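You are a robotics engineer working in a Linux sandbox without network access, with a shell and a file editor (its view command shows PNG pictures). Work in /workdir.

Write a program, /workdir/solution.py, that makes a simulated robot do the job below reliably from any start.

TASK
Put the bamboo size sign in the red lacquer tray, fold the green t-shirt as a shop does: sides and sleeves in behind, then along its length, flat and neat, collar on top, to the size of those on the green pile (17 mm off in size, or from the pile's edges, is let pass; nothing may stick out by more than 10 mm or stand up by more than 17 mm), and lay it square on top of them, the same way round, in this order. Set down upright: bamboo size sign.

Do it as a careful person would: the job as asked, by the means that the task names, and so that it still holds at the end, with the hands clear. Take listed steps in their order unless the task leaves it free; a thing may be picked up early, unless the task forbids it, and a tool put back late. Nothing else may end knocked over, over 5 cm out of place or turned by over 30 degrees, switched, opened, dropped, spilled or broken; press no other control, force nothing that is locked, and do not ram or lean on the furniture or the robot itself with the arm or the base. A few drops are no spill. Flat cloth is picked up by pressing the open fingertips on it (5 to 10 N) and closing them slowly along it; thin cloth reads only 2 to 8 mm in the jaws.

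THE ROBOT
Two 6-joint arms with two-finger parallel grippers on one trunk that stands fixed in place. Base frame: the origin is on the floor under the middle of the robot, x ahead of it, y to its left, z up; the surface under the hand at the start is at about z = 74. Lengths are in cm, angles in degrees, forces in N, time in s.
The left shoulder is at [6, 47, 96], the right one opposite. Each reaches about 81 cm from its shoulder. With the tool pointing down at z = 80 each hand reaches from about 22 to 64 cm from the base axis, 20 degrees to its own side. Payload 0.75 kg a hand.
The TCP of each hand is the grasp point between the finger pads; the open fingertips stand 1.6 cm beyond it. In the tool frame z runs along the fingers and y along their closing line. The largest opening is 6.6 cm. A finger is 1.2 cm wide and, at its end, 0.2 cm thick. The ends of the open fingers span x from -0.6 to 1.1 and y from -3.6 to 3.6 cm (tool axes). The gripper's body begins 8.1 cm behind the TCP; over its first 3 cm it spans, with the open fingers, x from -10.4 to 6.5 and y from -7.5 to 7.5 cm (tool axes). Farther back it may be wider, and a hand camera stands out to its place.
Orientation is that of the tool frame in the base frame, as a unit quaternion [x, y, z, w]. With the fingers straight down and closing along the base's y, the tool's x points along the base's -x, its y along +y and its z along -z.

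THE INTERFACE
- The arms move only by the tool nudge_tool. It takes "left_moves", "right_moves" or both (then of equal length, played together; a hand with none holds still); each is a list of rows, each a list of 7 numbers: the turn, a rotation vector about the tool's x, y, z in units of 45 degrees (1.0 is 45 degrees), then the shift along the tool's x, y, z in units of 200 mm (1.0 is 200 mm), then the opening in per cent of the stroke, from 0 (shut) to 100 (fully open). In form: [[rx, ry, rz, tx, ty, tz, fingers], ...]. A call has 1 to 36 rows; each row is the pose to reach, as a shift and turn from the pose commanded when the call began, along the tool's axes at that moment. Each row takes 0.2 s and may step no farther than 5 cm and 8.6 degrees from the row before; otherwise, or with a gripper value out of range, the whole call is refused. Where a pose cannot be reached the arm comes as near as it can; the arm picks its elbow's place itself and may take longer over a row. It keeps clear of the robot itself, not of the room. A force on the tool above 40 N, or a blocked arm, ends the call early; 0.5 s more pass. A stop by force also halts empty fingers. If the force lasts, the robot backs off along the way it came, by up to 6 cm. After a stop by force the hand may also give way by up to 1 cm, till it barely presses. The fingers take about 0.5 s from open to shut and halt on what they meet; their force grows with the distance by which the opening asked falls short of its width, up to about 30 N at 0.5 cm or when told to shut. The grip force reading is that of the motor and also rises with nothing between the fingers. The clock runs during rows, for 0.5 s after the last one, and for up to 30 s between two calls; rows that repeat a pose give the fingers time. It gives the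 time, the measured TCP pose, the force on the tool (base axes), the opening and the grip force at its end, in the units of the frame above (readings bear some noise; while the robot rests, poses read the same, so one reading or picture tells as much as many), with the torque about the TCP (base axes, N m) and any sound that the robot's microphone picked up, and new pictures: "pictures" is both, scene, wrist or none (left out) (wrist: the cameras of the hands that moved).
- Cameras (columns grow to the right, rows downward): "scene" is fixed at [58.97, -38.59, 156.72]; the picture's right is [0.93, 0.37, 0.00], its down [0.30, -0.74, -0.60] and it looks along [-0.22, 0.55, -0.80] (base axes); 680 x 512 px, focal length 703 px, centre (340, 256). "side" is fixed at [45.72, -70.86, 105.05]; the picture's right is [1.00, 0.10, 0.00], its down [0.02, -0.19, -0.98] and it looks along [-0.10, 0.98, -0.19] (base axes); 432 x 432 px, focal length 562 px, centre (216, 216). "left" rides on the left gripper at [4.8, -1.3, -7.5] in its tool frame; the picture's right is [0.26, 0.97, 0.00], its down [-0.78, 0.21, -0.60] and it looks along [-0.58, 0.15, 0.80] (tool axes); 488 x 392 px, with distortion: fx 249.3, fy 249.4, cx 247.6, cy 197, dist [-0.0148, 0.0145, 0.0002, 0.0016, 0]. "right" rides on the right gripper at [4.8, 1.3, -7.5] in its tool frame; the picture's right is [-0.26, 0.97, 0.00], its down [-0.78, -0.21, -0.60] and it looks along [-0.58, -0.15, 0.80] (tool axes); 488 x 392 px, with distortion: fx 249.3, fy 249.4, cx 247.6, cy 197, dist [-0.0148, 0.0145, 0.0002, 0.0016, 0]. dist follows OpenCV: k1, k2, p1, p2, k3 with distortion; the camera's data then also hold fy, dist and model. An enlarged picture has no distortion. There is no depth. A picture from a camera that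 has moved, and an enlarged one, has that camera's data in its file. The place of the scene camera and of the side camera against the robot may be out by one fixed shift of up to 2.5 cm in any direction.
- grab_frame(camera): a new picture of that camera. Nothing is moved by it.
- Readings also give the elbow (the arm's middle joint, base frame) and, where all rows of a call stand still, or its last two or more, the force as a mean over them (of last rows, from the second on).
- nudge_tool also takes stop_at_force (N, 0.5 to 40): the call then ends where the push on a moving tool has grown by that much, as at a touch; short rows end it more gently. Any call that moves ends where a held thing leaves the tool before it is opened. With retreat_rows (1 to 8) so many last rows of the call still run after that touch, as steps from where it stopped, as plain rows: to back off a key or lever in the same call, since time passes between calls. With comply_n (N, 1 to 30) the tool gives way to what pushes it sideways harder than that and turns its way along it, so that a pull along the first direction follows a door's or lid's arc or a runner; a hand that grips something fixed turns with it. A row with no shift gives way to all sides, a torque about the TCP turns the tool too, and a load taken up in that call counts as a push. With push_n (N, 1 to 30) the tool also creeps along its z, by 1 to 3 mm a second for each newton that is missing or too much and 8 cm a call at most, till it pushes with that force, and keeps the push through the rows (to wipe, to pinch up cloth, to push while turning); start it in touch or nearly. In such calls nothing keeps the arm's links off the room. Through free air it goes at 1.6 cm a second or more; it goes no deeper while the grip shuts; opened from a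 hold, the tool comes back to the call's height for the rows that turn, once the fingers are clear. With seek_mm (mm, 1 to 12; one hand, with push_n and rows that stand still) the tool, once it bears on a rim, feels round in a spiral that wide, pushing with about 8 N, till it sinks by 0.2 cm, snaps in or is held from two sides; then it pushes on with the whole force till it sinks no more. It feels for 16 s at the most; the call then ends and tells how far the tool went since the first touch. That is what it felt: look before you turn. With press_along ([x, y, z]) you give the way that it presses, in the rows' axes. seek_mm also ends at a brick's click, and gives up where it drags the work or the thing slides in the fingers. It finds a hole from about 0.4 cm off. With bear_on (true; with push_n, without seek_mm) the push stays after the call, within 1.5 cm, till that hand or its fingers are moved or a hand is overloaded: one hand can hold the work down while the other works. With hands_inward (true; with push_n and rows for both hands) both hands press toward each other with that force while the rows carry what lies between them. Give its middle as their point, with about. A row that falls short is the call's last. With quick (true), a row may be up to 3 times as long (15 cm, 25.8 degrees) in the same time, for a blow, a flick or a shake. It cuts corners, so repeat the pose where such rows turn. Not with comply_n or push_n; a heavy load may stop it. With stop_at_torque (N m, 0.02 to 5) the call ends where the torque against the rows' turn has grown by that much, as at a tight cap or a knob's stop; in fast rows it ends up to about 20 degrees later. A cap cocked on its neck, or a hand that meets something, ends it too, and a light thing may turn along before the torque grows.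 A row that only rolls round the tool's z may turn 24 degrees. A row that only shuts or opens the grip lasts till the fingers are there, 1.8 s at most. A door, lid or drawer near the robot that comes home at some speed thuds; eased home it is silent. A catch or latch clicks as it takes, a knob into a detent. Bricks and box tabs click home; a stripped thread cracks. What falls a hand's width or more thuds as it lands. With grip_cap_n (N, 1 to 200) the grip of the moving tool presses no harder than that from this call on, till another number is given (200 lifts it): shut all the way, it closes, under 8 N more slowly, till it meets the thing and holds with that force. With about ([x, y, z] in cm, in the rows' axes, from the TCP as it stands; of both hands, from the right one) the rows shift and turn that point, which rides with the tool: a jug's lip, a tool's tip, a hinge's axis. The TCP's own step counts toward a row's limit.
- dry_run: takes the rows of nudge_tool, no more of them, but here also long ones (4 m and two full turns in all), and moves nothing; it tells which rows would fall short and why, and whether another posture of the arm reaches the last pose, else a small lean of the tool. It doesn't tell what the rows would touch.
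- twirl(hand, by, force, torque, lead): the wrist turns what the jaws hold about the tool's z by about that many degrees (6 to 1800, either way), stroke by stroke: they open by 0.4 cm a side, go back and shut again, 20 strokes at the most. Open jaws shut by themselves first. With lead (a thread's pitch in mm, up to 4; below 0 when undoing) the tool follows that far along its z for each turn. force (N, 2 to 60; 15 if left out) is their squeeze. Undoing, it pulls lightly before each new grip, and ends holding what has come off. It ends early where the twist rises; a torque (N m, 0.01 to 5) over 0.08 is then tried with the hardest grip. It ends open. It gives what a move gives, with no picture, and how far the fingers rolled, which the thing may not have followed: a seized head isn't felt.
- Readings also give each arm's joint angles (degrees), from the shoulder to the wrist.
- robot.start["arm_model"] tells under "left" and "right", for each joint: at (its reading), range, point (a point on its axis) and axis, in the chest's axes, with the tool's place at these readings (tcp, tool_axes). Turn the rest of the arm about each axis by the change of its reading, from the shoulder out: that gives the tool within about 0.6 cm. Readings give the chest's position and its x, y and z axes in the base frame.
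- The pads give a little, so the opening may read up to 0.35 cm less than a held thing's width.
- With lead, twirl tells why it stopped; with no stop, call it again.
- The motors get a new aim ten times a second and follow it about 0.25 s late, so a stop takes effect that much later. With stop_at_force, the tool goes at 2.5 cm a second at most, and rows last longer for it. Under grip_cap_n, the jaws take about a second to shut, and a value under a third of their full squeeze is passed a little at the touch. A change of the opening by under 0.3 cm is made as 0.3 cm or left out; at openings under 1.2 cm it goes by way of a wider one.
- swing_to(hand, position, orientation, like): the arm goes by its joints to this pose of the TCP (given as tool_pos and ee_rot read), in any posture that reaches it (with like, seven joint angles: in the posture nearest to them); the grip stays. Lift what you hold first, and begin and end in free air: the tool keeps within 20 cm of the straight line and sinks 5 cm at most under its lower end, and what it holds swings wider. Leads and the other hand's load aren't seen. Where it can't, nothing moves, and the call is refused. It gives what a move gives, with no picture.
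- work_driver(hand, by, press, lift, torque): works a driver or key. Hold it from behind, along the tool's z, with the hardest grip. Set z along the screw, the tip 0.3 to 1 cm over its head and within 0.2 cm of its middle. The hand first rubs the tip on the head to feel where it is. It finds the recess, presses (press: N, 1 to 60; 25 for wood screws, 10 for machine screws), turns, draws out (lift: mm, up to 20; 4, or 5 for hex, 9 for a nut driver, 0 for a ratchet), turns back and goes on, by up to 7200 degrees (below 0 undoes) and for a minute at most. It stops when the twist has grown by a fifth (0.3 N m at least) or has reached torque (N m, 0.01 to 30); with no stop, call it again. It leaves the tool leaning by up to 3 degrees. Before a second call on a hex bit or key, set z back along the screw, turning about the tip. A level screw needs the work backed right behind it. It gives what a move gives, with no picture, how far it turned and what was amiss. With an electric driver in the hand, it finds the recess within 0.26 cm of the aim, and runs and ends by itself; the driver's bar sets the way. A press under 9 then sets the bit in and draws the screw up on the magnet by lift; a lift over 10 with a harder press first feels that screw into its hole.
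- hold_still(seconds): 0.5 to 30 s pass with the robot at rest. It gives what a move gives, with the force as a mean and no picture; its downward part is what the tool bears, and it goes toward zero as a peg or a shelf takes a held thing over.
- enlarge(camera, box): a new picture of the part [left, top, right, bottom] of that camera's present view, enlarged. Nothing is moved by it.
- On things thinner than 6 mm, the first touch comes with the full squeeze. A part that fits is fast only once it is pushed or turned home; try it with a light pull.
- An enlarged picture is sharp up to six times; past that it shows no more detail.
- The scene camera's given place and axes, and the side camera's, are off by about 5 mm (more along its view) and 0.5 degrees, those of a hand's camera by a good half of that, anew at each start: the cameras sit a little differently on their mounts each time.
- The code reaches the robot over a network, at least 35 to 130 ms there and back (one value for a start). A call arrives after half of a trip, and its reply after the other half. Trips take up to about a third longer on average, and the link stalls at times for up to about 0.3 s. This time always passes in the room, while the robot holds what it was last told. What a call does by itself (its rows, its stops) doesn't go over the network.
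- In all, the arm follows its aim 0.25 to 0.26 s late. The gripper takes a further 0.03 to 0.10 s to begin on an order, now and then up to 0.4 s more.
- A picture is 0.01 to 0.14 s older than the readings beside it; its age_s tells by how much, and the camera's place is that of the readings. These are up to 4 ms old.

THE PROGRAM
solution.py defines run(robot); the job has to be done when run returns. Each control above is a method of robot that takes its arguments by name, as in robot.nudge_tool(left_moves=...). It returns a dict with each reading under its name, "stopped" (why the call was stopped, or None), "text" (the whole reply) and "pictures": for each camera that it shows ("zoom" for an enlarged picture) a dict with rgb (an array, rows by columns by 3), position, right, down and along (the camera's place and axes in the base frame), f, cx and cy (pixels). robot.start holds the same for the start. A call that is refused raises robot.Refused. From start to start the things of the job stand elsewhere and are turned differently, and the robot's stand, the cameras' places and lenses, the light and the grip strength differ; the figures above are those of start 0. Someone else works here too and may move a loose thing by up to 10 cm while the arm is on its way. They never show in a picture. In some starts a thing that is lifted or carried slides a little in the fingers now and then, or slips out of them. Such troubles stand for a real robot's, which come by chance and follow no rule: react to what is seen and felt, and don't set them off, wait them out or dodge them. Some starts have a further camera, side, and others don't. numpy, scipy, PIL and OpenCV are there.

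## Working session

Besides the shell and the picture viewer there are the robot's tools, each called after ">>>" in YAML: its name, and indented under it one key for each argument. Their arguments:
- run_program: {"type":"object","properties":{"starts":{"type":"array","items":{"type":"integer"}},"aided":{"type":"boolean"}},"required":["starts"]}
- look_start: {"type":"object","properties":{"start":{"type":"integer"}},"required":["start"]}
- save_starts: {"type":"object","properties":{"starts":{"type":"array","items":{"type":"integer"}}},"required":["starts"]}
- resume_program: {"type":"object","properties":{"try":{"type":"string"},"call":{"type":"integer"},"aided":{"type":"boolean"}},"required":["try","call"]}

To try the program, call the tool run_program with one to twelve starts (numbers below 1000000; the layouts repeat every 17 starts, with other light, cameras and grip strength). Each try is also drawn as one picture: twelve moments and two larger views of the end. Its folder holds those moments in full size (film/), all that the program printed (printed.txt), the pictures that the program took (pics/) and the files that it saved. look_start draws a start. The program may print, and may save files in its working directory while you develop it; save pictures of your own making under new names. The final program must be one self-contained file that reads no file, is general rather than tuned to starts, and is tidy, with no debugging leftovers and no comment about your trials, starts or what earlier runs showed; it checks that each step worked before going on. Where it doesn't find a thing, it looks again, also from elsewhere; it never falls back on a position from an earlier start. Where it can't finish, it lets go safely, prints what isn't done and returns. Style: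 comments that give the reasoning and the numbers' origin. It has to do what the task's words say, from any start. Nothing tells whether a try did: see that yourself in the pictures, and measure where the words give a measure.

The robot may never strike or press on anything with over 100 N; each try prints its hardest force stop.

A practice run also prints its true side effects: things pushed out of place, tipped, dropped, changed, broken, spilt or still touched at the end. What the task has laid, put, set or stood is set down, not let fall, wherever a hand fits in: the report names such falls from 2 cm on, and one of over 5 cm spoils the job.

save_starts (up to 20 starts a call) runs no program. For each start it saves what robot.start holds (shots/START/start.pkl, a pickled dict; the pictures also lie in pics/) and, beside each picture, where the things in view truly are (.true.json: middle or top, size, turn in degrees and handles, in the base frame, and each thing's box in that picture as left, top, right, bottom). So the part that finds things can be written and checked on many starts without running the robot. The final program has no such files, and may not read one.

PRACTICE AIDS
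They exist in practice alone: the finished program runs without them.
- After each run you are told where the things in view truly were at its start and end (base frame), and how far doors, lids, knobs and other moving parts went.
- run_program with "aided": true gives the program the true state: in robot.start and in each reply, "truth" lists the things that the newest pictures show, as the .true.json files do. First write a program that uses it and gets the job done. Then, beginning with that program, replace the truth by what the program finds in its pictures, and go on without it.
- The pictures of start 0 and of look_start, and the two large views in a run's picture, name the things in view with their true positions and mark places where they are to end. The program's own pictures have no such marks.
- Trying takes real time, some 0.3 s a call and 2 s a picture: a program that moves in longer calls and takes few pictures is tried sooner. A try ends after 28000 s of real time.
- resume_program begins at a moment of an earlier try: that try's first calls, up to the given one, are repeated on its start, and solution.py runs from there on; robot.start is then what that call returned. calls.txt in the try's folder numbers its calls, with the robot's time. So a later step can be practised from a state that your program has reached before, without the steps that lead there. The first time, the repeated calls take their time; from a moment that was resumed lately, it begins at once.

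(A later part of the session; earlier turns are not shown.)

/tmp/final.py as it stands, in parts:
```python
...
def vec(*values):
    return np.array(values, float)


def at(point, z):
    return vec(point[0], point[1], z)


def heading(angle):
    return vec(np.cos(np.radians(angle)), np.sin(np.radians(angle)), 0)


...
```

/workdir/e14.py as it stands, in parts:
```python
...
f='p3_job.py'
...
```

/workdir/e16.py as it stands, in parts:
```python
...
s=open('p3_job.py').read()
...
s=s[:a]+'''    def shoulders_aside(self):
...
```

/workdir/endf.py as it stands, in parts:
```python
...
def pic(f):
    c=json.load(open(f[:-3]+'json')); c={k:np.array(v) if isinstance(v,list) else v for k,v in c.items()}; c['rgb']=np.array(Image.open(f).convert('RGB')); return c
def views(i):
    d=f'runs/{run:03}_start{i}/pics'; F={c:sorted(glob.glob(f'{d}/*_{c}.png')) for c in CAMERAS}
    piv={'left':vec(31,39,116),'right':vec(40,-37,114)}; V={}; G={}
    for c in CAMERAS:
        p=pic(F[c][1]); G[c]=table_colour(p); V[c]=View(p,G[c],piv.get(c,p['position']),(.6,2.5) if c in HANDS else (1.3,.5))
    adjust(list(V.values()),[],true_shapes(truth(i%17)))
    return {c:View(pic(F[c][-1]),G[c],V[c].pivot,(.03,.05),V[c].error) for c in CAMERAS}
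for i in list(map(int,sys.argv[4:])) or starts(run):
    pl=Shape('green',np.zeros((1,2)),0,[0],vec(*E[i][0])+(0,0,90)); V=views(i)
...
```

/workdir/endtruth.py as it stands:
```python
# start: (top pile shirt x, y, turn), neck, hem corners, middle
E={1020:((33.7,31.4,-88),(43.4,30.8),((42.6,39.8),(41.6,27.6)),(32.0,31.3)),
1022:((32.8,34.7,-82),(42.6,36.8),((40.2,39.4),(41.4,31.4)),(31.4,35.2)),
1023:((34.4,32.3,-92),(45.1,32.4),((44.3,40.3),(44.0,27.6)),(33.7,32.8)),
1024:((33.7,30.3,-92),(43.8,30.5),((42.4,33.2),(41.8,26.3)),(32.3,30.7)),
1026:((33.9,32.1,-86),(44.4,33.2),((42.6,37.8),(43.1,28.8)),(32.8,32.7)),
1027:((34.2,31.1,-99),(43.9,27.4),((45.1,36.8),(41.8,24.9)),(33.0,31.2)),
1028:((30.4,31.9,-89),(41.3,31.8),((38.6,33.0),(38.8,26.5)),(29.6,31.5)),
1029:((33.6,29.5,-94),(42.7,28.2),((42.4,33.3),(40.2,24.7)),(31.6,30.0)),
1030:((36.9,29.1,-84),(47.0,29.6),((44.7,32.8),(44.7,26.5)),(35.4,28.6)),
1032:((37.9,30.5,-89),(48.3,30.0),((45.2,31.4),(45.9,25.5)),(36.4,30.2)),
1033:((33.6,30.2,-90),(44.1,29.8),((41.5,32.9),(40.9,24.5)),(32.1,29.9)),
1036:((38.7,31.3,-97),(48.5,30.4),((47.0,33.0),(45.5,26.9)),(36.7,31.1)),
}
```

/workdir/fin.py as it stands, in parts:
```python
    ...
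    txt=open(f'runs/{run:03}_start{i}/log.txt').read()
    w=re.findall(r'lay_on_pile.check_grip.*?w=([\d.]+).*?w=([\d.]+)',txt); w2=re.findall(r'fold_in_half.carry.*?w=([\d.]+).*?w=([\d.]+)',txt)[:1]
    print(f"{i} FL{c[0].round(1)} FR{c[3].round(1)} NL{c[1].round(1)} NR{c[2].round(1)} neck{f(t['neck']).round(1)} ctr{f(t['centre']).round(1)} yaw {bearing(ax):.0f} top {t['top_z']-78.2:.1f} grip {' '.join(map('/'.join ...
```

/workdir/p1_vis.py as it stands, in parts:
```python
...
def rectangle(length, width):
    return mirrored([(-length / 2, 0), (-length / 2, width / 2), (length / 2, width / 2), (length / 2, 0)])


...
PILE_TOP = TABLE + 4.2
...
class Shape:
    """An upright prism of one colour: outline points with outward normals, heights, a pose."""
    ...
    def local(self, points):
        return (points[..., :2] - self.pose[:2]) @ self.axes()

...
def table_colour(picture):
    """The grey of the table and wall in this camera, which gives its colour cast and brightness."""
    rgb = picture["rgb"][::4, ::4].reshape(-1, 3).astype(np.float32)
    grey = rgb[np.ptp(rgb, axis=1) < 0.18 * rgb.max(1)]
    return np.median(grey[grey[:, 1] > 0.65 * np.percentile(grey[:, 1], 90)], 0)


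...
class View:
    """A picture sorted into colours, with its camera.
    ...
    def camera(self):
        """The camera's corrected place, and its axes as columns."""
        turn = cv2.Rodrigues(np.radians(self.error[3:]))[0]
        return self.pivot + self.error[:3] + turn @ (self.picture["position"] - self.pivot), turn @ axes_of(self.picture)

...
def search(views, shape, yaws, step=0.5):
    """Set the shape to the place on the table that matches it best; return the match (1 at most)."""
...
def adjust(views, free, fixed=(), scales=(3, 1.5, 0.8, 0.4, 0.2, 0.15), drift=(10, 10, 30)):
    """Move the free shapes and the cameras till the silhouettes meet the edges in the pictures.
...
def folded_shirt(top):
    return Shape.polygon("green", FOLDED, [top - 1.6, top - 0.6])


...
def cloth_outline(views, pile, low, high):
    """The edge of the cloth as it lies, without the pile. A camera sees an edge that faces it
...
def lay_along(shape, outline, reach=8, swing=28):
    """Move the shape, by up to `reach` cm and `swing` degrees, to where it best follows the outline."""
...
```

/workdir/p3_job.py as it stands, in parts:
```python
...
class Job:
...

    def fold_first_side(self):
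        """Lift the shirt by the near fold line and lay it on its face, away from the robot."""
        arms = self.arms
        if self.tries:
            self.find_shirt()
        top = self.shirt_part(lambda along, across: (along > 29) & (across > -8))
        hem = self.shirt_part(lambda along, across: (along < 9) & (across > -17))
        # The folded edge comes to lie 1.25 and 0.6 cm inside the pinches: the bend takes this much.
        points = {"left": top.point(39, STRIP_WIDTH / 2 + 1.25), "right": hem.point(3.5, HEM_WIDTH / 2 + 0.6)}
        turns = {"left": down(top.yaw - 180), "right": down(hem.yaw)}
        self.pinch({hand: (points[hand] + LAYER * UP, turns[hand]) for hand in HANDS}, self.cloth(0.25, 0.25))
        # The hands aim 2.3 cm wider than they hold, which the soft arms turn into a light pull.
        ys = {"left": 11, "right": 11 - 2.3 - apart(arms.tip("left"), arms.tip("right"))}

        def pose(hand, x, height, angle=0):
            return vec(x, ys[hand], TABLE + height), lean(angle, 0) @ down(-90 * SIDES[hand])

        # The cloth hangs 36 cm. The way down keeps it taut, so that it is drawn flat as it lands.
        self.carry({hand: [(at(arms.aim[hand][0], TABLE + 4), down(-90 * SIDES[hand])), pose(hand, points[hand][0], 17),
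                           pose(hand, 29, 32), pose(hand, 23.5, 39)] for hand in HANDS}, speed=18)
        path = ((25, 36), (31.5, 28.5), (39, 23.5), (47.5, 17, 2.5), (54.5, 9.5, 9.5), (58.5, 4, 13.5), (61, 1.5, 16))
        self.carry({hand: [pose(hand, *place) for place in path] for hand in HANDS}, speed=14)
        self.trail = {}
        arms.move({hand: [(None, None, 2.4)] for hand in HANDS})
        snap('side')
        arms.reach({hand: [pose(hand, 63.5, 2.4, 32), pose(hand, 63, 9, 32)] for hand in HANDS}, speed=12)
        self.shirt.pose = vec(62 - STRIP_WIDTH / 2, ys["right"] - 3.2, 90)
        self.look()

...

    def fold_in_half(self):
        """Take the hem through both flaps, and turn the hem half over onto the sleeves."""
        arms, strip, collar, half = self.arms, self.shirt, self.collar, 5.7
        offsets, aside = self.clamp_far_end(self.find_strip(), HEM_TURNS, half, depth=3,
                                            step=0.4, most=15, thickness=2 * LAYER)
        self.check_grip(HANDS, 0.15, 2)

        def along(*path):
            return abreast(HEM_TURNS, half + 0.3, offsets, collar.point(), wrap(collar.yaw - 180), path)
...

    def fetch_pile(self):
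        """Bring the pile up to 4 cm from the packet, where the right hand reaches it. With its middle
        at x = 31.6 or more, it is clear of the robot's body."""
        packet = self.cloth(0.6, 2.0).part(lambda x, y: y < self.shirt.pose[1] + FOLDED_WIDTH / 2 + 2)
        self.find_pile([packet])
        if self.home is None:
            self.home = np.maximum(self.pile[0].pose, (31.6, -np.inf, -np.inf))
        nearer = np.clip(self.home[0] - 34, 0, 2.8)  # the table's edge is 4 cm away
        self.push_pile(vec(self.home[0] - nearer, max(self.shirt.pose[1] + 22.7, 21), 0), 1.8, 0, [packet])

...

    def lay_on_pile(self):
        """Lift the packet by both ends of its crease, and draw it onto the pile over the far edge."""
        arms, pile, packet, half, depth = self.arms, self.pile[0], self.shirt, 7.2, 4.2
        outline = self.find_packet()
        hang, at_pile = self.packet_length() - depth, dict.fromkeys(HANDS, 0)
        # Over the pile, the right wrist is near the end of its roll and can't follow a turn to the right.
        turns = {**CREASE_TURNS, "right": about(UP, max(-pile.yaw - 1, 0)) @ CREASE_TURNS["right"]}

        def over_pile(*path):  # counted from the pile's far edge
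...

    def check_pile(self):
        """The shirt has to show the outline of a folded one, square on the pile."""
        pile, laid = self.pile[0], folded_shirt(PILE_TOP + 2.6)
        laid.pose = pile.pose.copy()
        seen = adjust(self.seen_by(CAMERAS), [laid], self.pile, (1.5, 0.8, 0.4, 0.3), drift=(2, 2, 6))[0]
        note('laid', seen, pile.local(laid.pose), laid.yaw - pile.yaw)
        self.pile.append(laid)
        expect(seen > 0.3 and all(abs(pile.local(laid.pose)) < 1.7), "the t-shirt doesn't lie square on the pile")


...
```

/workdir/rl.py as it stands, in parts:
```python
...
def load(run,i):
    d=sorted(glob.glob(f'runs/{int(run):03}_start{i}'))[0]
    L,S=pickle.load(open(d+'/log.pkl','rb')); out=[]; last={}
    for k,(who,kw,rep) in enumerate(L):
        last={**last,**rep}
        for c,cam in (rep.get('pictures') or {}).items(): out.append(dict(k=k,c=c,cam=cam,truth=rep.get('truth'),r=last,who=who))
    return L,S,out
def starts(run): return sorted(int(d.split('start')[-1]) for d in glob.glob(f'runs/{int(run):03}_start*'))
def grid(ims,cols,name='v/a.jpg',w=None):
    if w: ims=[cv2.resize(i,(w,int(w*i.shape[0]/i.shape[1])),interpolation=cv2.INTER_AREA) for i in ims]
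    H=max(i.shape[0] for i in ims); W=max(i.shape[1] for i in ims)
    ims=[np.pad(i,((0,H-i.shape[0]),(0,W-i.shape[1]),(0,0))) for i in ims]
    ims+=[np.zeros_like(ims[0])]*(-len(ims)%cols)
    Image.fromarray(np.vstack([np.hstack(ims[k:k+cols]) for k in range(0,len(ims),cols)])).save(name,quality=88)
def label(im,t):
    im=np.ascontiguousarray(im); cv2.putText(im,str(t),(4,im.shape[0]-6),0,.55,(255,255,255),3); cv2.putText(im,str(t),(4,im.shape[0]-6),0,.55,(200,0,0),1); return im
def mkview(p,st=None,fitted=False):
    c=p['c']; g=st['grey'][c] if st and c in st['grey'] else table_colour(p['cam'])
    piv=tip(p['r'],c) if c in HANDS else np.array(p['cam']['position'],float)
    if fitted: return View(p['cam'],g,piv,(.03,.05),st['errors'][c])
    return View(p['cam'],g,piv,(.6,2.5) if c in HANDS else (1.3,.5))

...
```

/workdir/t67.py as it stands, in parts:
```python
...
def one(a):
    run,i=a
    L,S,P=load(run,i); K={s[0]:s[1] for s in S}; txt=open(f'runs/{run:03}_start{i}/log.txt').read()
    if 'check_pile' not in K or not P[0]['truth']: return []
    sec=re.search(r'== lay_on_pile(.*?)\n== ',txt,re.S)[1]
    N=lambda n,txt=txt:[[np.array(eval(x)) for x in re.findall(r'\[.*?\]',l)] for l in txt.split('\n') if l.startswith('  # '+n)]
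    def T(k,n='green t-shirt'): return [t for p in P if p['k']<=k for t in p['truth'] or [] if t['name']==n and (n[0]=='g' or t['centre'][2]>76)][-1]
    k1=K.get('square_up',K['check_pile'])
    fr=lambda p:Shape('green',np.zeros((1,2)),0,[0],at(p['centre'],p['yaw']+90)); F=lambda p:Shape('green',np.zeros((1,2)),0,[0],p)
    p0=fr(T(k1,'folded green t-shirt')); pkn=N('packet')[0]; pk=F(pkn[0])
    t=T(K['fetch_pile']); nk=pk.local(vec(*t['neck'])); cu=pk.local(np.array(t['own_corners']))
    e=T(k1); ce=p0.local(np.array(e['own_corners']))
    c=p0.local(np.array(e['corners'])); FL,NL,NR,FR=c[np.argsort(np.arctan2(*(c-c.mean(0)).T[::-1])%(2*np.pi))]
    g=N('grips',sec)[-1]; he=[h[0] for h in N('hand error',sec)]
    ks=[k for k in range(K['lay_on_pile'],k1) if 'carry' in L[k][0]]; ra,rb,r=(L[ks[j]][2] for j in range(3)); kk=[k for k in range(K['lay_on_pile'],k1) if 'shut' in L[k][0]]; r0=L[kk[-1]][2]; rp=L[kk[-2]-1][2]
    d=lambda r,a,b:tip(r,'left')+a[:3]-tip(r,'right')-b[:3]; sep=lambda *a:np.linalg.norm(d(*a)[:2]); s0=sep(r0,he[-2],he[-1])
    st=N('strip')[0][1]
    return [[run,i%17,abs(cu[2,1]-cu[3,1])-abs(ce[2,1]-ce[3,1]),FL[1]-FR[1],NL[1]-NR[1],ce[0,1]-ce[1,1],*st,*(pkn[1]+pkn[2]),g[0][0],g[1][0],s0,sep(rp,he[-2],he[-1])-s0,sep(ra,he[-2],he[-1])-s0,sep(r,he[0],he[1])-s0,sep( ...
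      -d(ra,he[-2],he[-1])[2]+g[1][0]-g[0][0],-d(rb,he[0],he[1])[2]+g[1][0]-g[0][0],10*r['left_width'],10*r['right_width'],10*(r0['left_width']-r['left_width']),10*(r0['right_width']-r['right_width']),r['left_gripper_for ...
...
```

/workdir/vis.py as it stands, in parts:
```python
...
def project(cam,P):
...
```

View /workdir/v/a.jpg

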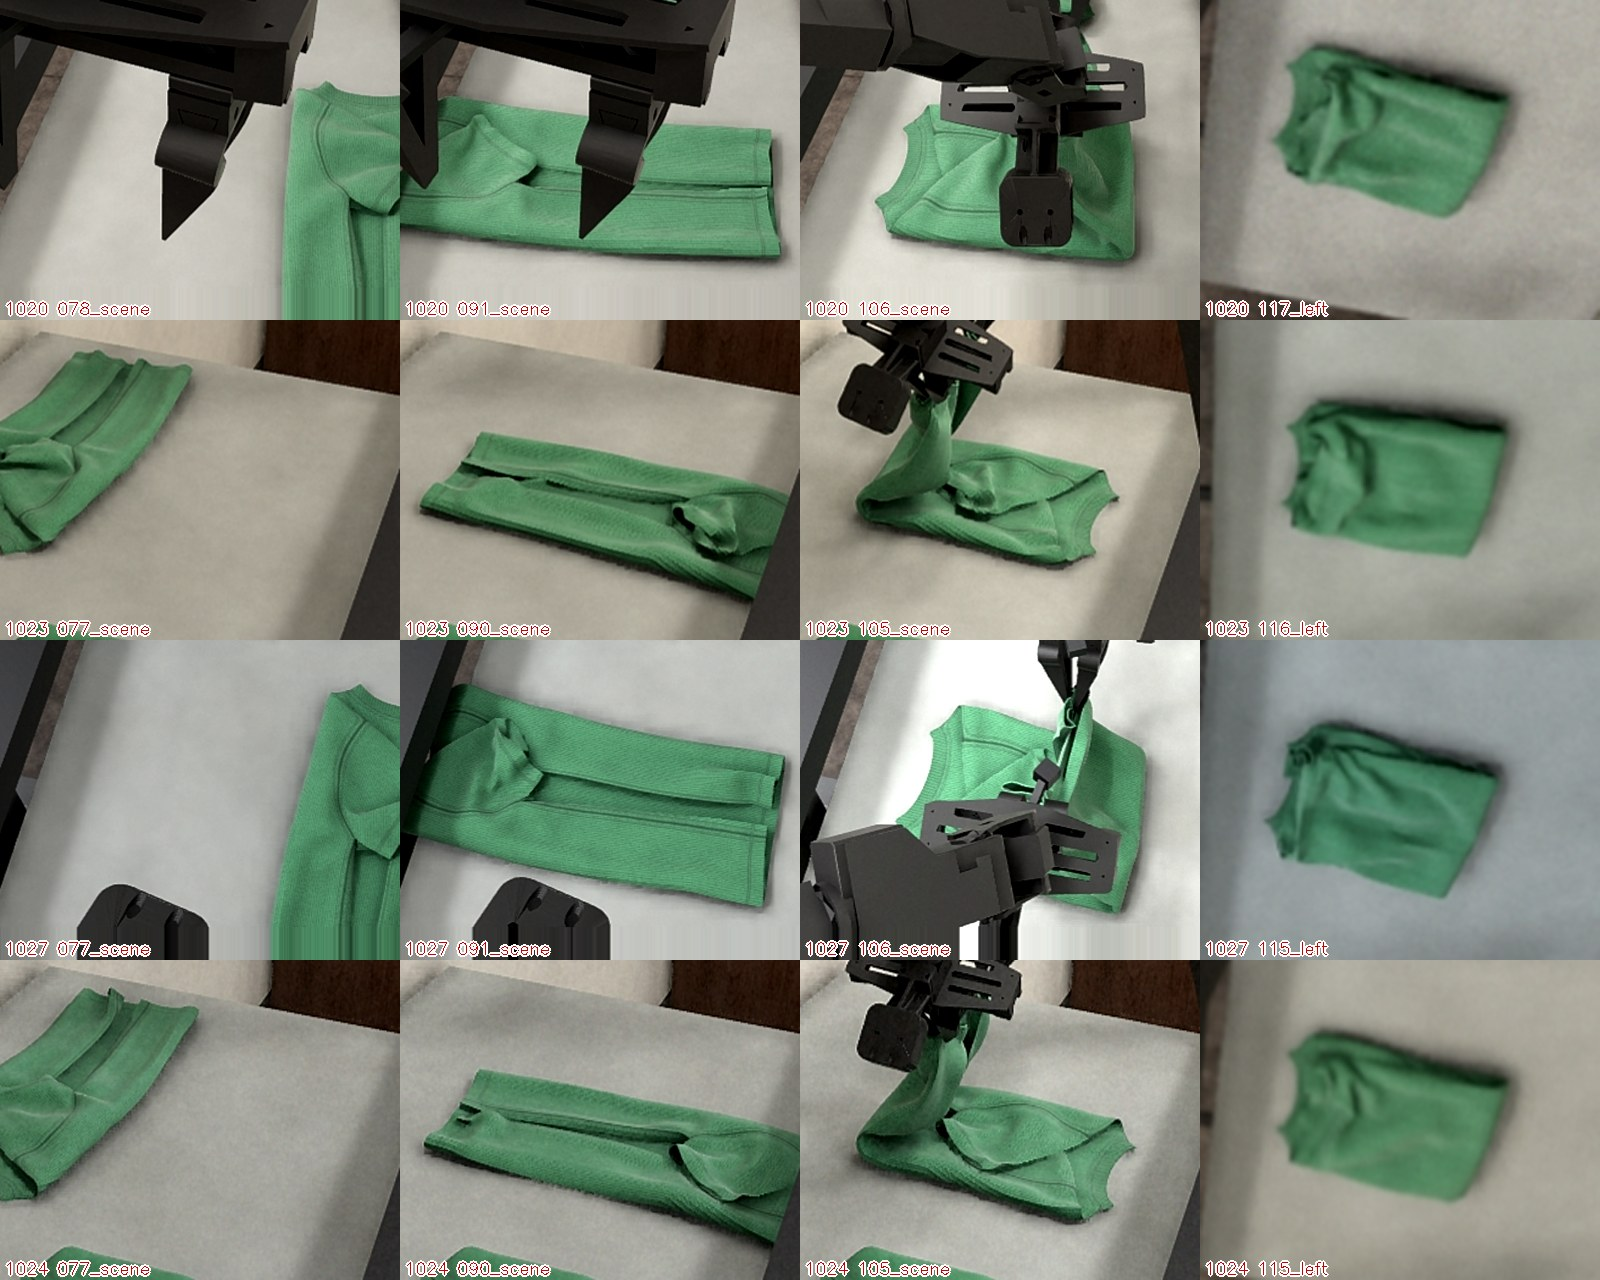

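```bash
cd /workdir && cat > t70.py <<'E'
from rl import *
import re,pickle,itertools
from multiprocessing import Pool
np.set_printoptions(suppress=True,linewidth=250,precision=1,threshold=9999)
def one(a):
    run,i=a
    L,S,P=load(run,i); K={s[0]:s[1] for s in S}; txt=open(f'runs/{run:03}_start{i}/log.txt').read()
    if 'check_pile' not in K or not P[0]['truth']: return []
    sec=lambda n:re.search(rf'== {n}(.*?)\n== ',txt,re.S)[1]
    N=lambda n,txt=txt:[[np.array(eval(x)) for x in re.findall(r'\[.*?\]',l)] for l in txt.split('\n') if l.startswith('  # '+n)]
    def T(k,n='green t-shirt'): return [t for p in P if p['k']<=k for t in p['truth'] or [] if t['name']==n and (n[0]=='g' or t['centre'][2]>76)][-1]
    fr=lambda p:Shape('green',np.zeros((1,2)),0,[0],at(p['centre'],p['yaw']+90)); F=lambda p:Shape('green',np.zeros((1,2)),0,[0],p)
    p0=fr(T(999,'folded green t-shirt')); pkn=N('packet')[0]; pk=F(pkn[0]); st=N('strip'); o=lambda k:np.array(T(k)['own_corners'])
    v=mkview([p for p in P if 'look' in p['who'] and p['c']=='left'][-1],S[1][2],True)
    a,b=p0.local(cloth_outline([v],[],79.2,79.7).points).T; k=(abs(a)<16)&(abs(b)<14); lo,hi=np.percentile(b[k],(1,99))
    e=T(999); mid=p0.local(vec(*e['centre']))[1]; nk=p0.local(vec(*e['neck']))[1]; f=p0.local(o(999))[:,1]-mid
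    t=-F(st[-1][0]).local(o(K['fold_in_half']))[:2]; kk=pk.local(o(K['fetch_pile'])); kn=pk.local(vec(*T(K['fetch_pile'])['neck']))
    g=N('grips',sec('fold_in_half'))[-1]; g2=N('grips',sec('lay_on_pile'))[-1]
    W=lambda n,j=0:10*np.array(re.findall(r'carry.*?w=([\d.]+).*?w=([\d.]+)',sec(n))[j],float)
    return [[run,i%17,hi-lo,hi-mid,mid-lo,*f[:2],-kk[0,1],-kk[1,1],*t[:,1],*N('far')[-1][0],*st[0][1],*st[-1][1],*(pkn[1]+pkn[2]),*g[0],*g[1],*W('fold_in_half'),*W('fold_first_side'),g2[0][1],g2[1][1],kn[0]-kk[0,0],kn[0]-kk[1,0],-kn[1],o(K['fetch_pile'])[0,2]-74,o(K['fold_in_half'])[0,2]-74,nk-mid]]
R=np.array(sum(Pool(2).map(one,[(r,i) for r in (19,21,22,23,24,25) for i in starts(r)]),[])); pickle.dump(R,open('t70.pkl','wb'))
names='run lay W oL oR fL fR kL kR tL tR far0 far1 wh ws wh2 ws2 pk0 pk1 gla glb gra grb hwl hwr pwl pwr cl cr aL aR kn kz tz swing'.split()
print(' '+' '.join(n.rjust(4) for n in names)); o=np.argsort(R[:,5]); print(R[o[:4]]); print(R[o[-12:]]); print('',R.mean(0)); print('',R.std(0)+np.r_[10,np.zeros(len(names)-1)])
for r in (19,21,22,23,24,25): print('',R[R[:,0]==r].mean(0),np.sort(R[R[:,0]==r,2])[-4:])
def reg(Y,x):
    X=np.c_[R[:,[names.index(k) for k in x]],np.ones(len(R))]; c=np.linalg.lstsq(X,Y,rcond=None)[0]; return (Y-X@c).std().round(2).item(),x,c.round(2).tolist()
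for y,k in ((2,7),(3,7),(4,7),(5,7),(5,9),(7,9)):
    Y=R[:,y]; print(names[y],Y.std().round(2),len(Y))
    for n in (1,2,3): print(*sorted(reg(Y,x) for x in itertools.combinations(names[k:],n))[:2 if n>1 else 4])
E
python3 t70.py
```

```text
  run  lay    W   oL   oR   fL   fR   kL   kR   tL   tR far0 far1   wh   ws  wh2  ws2  pk0  pk1  gla  glb  gra  grb  hwl  hwr  pwl  pwr   cl   cr   aL   aR   kn   kz   tz swing
[[19.  15.  18.8  9.5  9.3  1.1 -4.5 -0.2 -3.4  0.3 -2.2  7.1  9.  16.6 18.6 17.  18.5 17.8 19.3  2.5 -5.9  2.8  6.   4.3  4.   3.2  3.6 -6.1  6.1 -0.2  0.   0.9  0.4  1.3 -0.6]
 [22.  13.  19.2  9.9  9.3  1.2 -2.1  1.4  0.4  1.7 -0.3  7.4  8.8 15.9 16.8 15.4 15.9 17.2 16.8  2.7 -5.   3.1  5.8  2.9  3.2  3.2  3.2 -6.2  6.4  1.2  1.1 -0.9  0.7  1.5 -2. ]
 [24.  12.  18.8 10.   8.8  1.3 -3.  -1.  -1.9  1.1 -0.8  7.   8.2 15.6 16.7 15.8 16.2 16.6 16.9  2.8 -5.1  2.7  5.8  3.8  3.2  3.2  3.2 -6.6  7.   1.6  1.4 -0.5  0.7  1.4 -0.5]
 [24.   8.  19.3 10.2  9.1  1.3 -5.4 -0.1 -3.6 -0.2 -1.6  6.9  8.9 16.1 16.7 15.9 16.9 16.8 17.2  2.8 -4.9  2.6  5.4  3.   3.2  3.   3.2 -6.6  6.2  0.5  1.  -1.3  0.4  0.6 -2. ]]
[[22.   4.  20.3 10.2 10.1  5.6 -4.   2.  -1.4  2.1 -1.   7.2  8.8 16.3 18.4 16.8 18.  18.9 17.4  2.8 -5.5  2.7  5.4  2.9  3.4  3.1  3.1 -6.4  6.9  1.9  1.   0.3  0.5  1.3  0.4]
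 [21.   5.  19.5  9.6 10.   5.9 -3.4  0.3 -1.8  0.5 -0.2  7.6  8.  16.6 17.4 16.2 17.9 18.6 17.1  2.9 -5.3  3.1  5.2  2.9  4.3  3.2  3.4 -6.8  6.5  0.3 -0.6  0.2  0.5  0.7 -1.1]
 [19.   1.  19.7 10.5  9.2  5.9 -2.9  2.1 -1.9  2.6 -1.   7.4  9.3 16.6 18.3 16.2 18.2 18.  17.6  2.4 -5.2  2.8  4.8  2.9  2.9  3.2  3.4 -5.6  5.4  2.   1.7 -0.3  0.5  1.2  0.5]
 [24.   2.  18.   8.2  9.9  6.4 -3.4  1.4 -1.5  0.6  0.1  7.2  8.4 16.  16.7 16.  17.1 17.2 17.5  2.5 -4.5  2.8  5.2  2.8  4.   3.3  4.8 -6.6  5.9  0.9 -0.  -0.4  0.6  0.7 -1.3]
 [19.  16.  20.4 11.   9.4  6.6 -3.3  0.5 -3.   1.7 -2.   7.2  8.9 16.9 18.9 16.8 19.  18.7 18.5  2.9 -5.5  3.1  4.9  3.4  2.7  3.4  3.  -5.9  5.3  0.4  1.7  1.   0.5  1.1  0.3]
 [21.  12.  20.1 10.6  9.5  7.1 -4.5  0.8 -2.4  1.1 -2.2  6.7  9.3 16.5 18.1 16.8 17.6 18.2 17.5  2.9 -5.   2.9  5.6  3.8  3.2  3.5  3.5 -6.5  6.8  0.8  0.7 -0.5  0.6  0.7 -0.7]
 [25.   3.  20.3 10.3 10.   7.2 -5.4  2.2 -1.9  1.1 -1.2  7.9  8.2 17.2 17.1 16.3 18.  18.3 17.7  2.7 -5.6  3.1  5.6  3.2  3.2  2.8  3.2 -6.2  6.7  0.4  0.1 -0.1  1.   0.7 -0.3]
 [25.   3.  20.9 10.5 10.4  7.4 -5.   3.  -4.1  1.5 -0.1  8.2  8.2 16.5 17.3 15.7 18.1 17.7 17.6  2.5 -5.8  3.2  5.5  2.8  3.   3.   3.5 -6.1  6.5  1.6  4.4 -0.3  2.4  0.8 -0.8]
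 [22.   6.  21.6 10.9 10.7  7.5 -5.2  1.2 -3.   1.2 -2.2  6.8  9.7 17.  18.9 17.2 18.5 19.  18.5  2.7 -5.5  3.   5.3  2.9  3.4  3.2  3.4 -6.5  6.3  1.5  1.  -0.   0.4  0.8  1.2]
 [23.   2.  19.8  9.6 10.2  8.  -5.   3.  -3.5  2.8 -1.2  6.9  8.4 17.2 17.2 15.9 18.6 19.2 18.7  2.6 -5.2  3.1  5.5  2.6  3.6  3.1  3.4 -6.2  5.7  1.4  1.  -1.1  1.8  0.7 -1.4]
 [19.   3.  19.  10.2  8.9  8.3 -5.2  4.2 -5.2  3.5  1.2  9.8  9.8 16.6 17.9 16.3 18.4 18.1 17.7  2.6 -5.7  3.5  5.6  4.8  3.5  3.2  3.  -5.7  5.2  0.3  5.7 -1.   2.3  1.5 -1.1]
 [25.   7.  21.8 10.7 11.  10.5 -5.7  3.9 -2.5  4.3 -1.9  7.3  9.2 17.3 18.7 17.2 18.1 18.6 19.2  2.6 -5.7  2.9  5.3  2.7  5.8  3.1  3.4 -6.   7.4 -0.5  0.2  0.8  1.3  1.3 -1. ]]
 [22.3  7.6 19.7  9.9  9.9  3.9 -4.1  1.1 -2.6  1.3 -1.3  7.3  8.8 16.5 17.7 16.4 17.6 17.8 17.7  2.7 -5.3  2.9  5.5  3.6  3.6  3.3  3.4 -6.4  6.4  0.6  0.8  0.   0.7  1.1 -0.5]
 [12.   4.8  0.7  1.7  1.8  1.9  1.1  1.   1.3  1.   1.1  0.7  0.4  0.6  0.6  0.5  0.7  0.6  0.7  0.2  0.4  0.2  0.3  1.1  1.   0.3  0.3  0.4  0.6  1.   1.1  0.7  0.5  0.4  1.3]
 [19.   7.5 19.6 10.1  9.5  4.3 -3.5  1.3 -2.7  1.6 -1.2  7.5  9.2 16.8 18.2 16.6 18.1 17.9 18.1  2.7 -5.2  2.9  5.5  3.7  3.7  3.3  3.3 -5.8  5.8  0.4  0.8  0.   0.6  1.3 -0.8] [19.9 20.  20.4 20.4]
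 [21.   8.8 19.6  9.8  9.8  3.8 -3.9  0.9 -2.3  0.9 -1.3  7.4  8.8 16.5 17.8 16.3 17.7 17.9 17.6  2.7 -5.2  2.9  5.5  3.6  3.7  3.3  3.3 -6.6  6.5  0.4  0.6  0.2  0.6  1.1 -1.1] [20.  20.  20.1 20.3]
 [22.   8.4 20.  10.2  9.8  4.2 -3.7  1.4 -1.9  1.6 -1.3  7.4  8.9 16.6 17.6 16.5 17.4 18.  17.5  2.7 -5.2  2.8  5.4  3.2  3.7  3.2  3.4 -6.5  6.4  0.6  0.7 -0.1  0.6  1.1 -0.3] [20.3 20.4 20.5 21.6]
 [23.   7.1 20.1  9.2 10.9  4.1 -4.8  1.3 -3.6  1.3 -2.3  6.7  8.8 16.8 17.7 16.7 17.7 18.3 17.9  2.6 -5.3  2.9  5.4  3.2  3.1  3.2  3.3 -6.6  6.1  1.1  0.7 -0.2  1.   1.1 -0.3] [20.3 20.7 20.8 20.9]
 [24.   7.9 19.   9.7  9.3  2.8 -4.   0.4 -2.5  1.1 -0.9  7.   8.5 15.9 17.2 16.  17.1 17.1 17.4  2.7 -5.2  2.9  5.4  3.6  3.8  3.5  3.5 -6.6  6.4  0.6  0.8 -0.1  0.7  1.1 -0.5] [19.3 19.3 19.7 19.8]
 [25.   6.2 20.1 10.2  9.9  4.4 -4.4  1.2 -2.3  1.6 -0.7  7.7  8.6 16.6 17.5 16.2 17.6 17.8 17.7  2.7 -5.5  2.9  5.5  4.2  3.7  3.1  3.4 -6.   7.1  0.3  1.   0.2  0.8  1.  -0.2] [20.5 20.9 21.3 21.8]
W 0.73 69
(0.61, ('pk0',), [0.63, 8.51]) (0.65, ('ws',), [0.49, 11.17]) (0.68, ('tR',), [-0.23, 19.44]) (0.68, ('ws2',), [0.37, 13.24])
(0.6, ('far0', 'pk0'), [-0.07, 0.61, 9.38]) (0.6, ('far1', 'pk0'), [0.16, 0.61, 7.44])
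(0.58, ('tR', 'wh2', 'pk0'), [-0.18, -0.41, 0.72, 13.37]) (0.59, ('far1', 'pk0', 'hwl'), [0.17, 0.57, -0.09, 8.33])
oL 1.71 69
(1.52, ('tR',), [0.73, 10.81]) (1.53, ('swing',), [-0.61, 9.53]) (1.56, ('far0',), [0.99, 2.63]) (1.56, ('wh2',), [-1.31, 31.25])
(1.39, ('tR', 'swing'), [0.61, -0.5, 10.38]) (1.42, ('far0', 'swing'), [0.81, -0.52, 3.69])
(1.26, ('ws2', 'pk0', 'pk1'), [2.26, -1.63, -1.26, 21.51]) (1.28, ('wh2', 'ws2', 'swing'), [-1.4, 1.03, -0.55, 14.31])
oR 1.81 69
(1.49, ('tR',), [-0.96, 8.63]) (1.57, ('swing',), [0.72, 10.27]) (1.58, ('wh2',), [1.69, -17.82]) (1.59, ('pk0',), [1.39, -14.83])
(1.32, ('tR', 'swing'), [-0.82, 0.57, 9.13]) (1.35, ('tR', 'gra'), [-1.0, 2.93, 0.15])
(1.18, ('ws2', 'pk0', 'pk1'), [-2.28, 2.25, 1.33, -13.44]) (1.2, ('ws2', 'pk0', 'swing'), [-1.46, 2.03, 0.54, -0.32])
fL 1.93 69
(1.47, ('kL',), [1.28, 2.54]) (1.68, ('pk0',), [1.5, -22.87]) (1.68, ('ws2',), [1.36, -20.09]) (1.73, ('kz',), [1.69, 2.73])
(1.29, ('kL', 'ws2'), [1.13, 1.05, -15.73]) (1.39, ('kL', 'pk0'), [1.05, 0.84, -12.24])
(1.23, ('kL', 'ws2', 'grb'), [1.13, 1.04, -1.15, -9.38]) (1.24, ('kL', 'ws2', 'tz'), [1.1, 1.0, -0.92, -13.76])
fL 1.93 69
(1.68, ('pk0',), [1.5, -22.87]) (1.68, ('ws2',), [1.36, -20.09]) (1.73, ('kz',), [1.69, 2.73]) (1.75, ('tL',), [0.79, 2.88])
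(1.51, ('far0', 'pk0'), [1.06, 1.76, -35.25]) (1.52, ('ws2', 'kz'), [1.2, 1.43, -18.15])
(1.44, ('far0', 'pk0', 'kz'), [0.86, 1.53, 1.0, -30.35]) (1.44, ('tL', 'ws2', 'kn'), [0.63, 1.62, -1.03, -25.36])
kL 0.98 69
(0.78, ('kz',), [1.17, 0.27]) (0.79, ('tL',), [0.56, 0.35]) (0.89, ('pk0',), [0.63, -10.11]) (0.9, ('wh',), [0.64, -9.48])
(0.67, ('far1', 'kz'), [0.9, 1.27, -7.68]) (0.69, ('tL', 'kz'), [0.38, 0.84, -0.02])
(0.59, ('tL', 'far1', 'kz'), [0.35, 0.82, 0.98, -7.28]) (0.62, ('far1', 'wh', 'kz'), [0.73, 0.47, 1.24, -14.04])
```

```bash
cd /workdir && cat > t71.py <<'E'
import sys; A=sys.argv[2:]; sys.argv=[sys.argv[0],sys.argv[1]]
src=open('endf.py').read(); exec(src[:src.index('for i in list(map')])
for i in map(int,A):
    V=views(i); d=f'runs/{run:03}_start{i}/pics'
    Fs=[f for f in sorted(glob.glob(f'{d}/*_left.png')) if json.load(open(f[:-3]+'json'))['position'][2]>120]
    k=[j for j,f in enumerate(Fs) if j and int(f[-12:-9])-int(Fs[j-1][-12:-9])>24][-1]
    mk=lambda f:View(pic(f),table_colour(pic(Fs[0])),V['left'].pivot,(.03,.05),V['left'].error)
    v0=mk(Fs[k-1]); pile=[folded_shirt(PILE_TOP),folded_shirt(PILE_TOP-2.1)]; pile[0].pose=vec(E[i][0][0]-.5,22,0)
    lay_along(pile[0],cloth_outline([v0],[],75,77.6),reach=5,swing=12); pile[1].pose=pile[0].pose+(1,-.3,0); adjust([v0],pile,[],(1.5,.8,.4,.2),drift=(1.5,1.5,6)); pl=pile[0]
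    for f in Fs[k-1:-1]:
        v=mk(f); o,ax=v.camera(); cam={**v.picture,'position':o,'right':ax[:,0],'down':ax[:,1],'along':ax[:,2]}; z=Z-2.1*(f==Fs[k-1])
        a,b=pl.local(cloth_outline([v],[],z-.3,z+.2).points).T; m=(abs(a)<16)&(abs(b)<12.5); print(i,np.percentile(b[m],(1,99)).round(1))
        A_,B=np.meshgrid(np.arange(15,-15,-1/s),np.arange(13,-13,-1/s),indexing='ij'); y=pl.yaw
        uv=(project(cam,at(pl.pose,z)+A_[...,None]*heading(y)+B[...,None]*heading(y+90))-.5).astype(np.float32)
        im=cv2.remap(cam['rgb'],uv[...,0],uv[...,1],cv2.INTER_CUBIC); g=np.median(im[100:-100,100:-100,1]); im=np.clip((im-.3*g)*170/(.7*g),0,255).astype(np.uint8)
        cv2.rectangle(im,(int((13-9.45)*s),int((15-11.45)*s)),(int((13+9.45)*s),int((15+11.45)*s)),(255,0,0),1)
        ims.append(label(im,f'{i} {f[-12:-9]}'))
grid(ims,6)
E
S=10 python3 t71.py 26 1026 1029 1030 1032
```

```text
1026 [-9.2  9.7]
1026 [-8.5 11.4]
1026 [-9.6 10.8]
1029 [-12.4   9.5]
1029 [-11.8  10. ]
1029 [-11.2   9.9]
1030 [-12.4   9.8]
1030 [-10.7  10.4]
1030 [-9.9 10.4]
1032 [-9.2  9.1]
1032 [-8.6 11. ]
1032 [-9.9  9.7]
```

View /workdir/v/a.jpg

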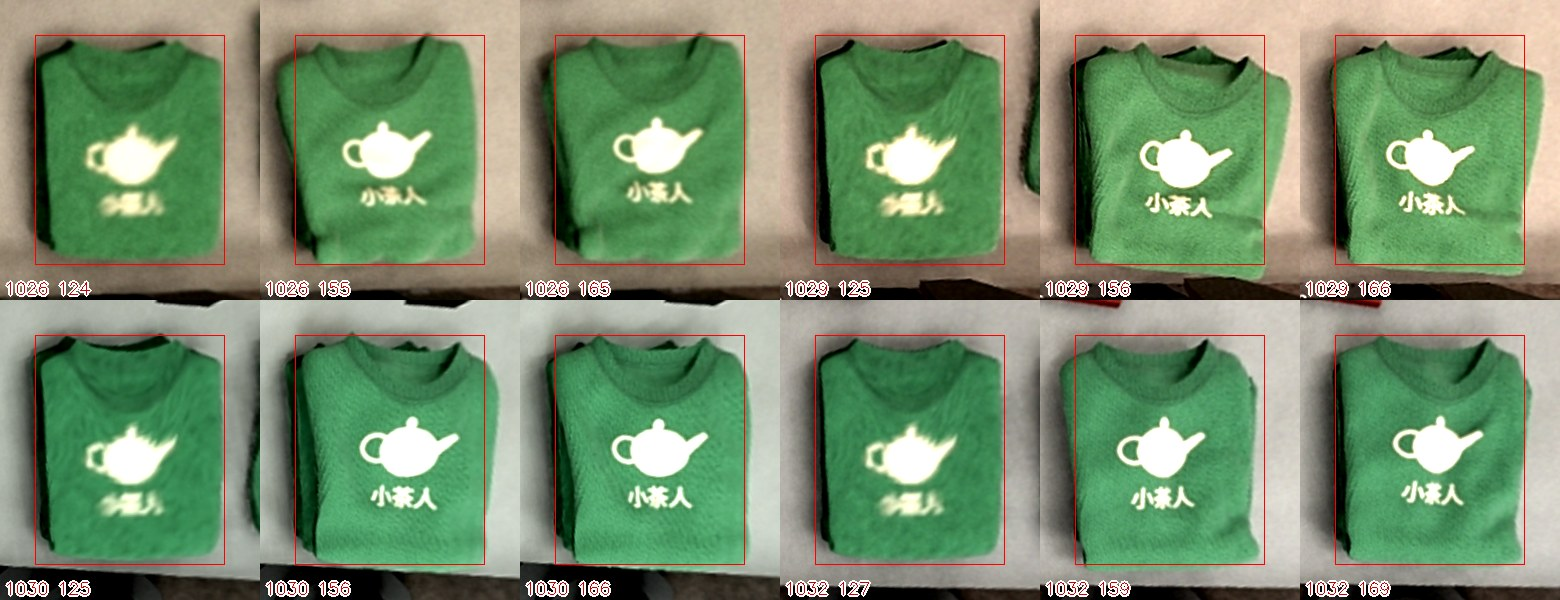

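```bash
cd /workdir && grep -n "STRIP_WIDTH\|HEM_WIDTH" p*.py && grep -n "1\.2\b" p3_job.py
```

```text
p3_job.py:19:STRIP_WIDTH = FOLDED_WIDTH - 1.1  # between the fold lines; face up, the folds spread by the rest
p3_job.py:20:HEM_WIDTH = STRIP_WIDTH - 1.5     # the hem half is narrower, so that it stays hidden
p3_job.py:434:        points = {"left": top.point(39, STRIP_WIDTH / 2 + 1.25), "right": hem.point(3.5, HEM_WIDTH / 2 + 0.6)}
p3_job.py:452:        self.shirt.pose = vec(62 - STRIP_WIDTH / 2, ys["right"] - 3.2, 90)
p3_job.py:461:        expect(all(abs(far - STRIP_WIDTH / 2) < 4.5), "the first side hasn't come to lie on its fold line")
p3_job.py:462:        fold = [body.point(along, across) for along, across in zip((1, 41), vec(HEM_WIDTH, STRIP_WIDTH) - far)]
p3_job.py:498:        strip = Shape.polygon("green", [(a + NECK / 2, b) for a, b in rectangle(NECK, STRIP_WIDTH)], [TABLE + 0.6])
p3_job.py:509:        expect(all(abs(left + right - (HEM_WIDTH, STRIP_WIDTH)) < 4), "the sides haven't folded to the pile's width")
15:CLOSE = (1.2, 0.6, 0.3, 0.2)  # scales for a fit that begins within 2 cm
134:        self.middle = self.pile[0].pose[0] + 11.2
217:                for nearer in (0, 0.6, 1.2):
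299:        # The last 1.2 cm are crept along the fingers, which may lean.
301:        steps = {hand: at(tip - arms.tip(hand) + 1.2 * fingers[hand] / fingers[hand][2], -1.8)
472:        endings = {"left": (35, 2.4, -0.7), "right": (45, 1.7, 1.2)}
671:        self.carry(raised({hand: lift[hand] + across[hand] for hand in HANDS}, "left", (0, 0, 0, 1.2, 1.4, 0)), speed=10)
678:        self.carry(raised(circle, "right", (1.2, 1.4, 1, 0)), speed=8, exact=True)
714:            if not 1.2 < abs(aside) < 6:
```

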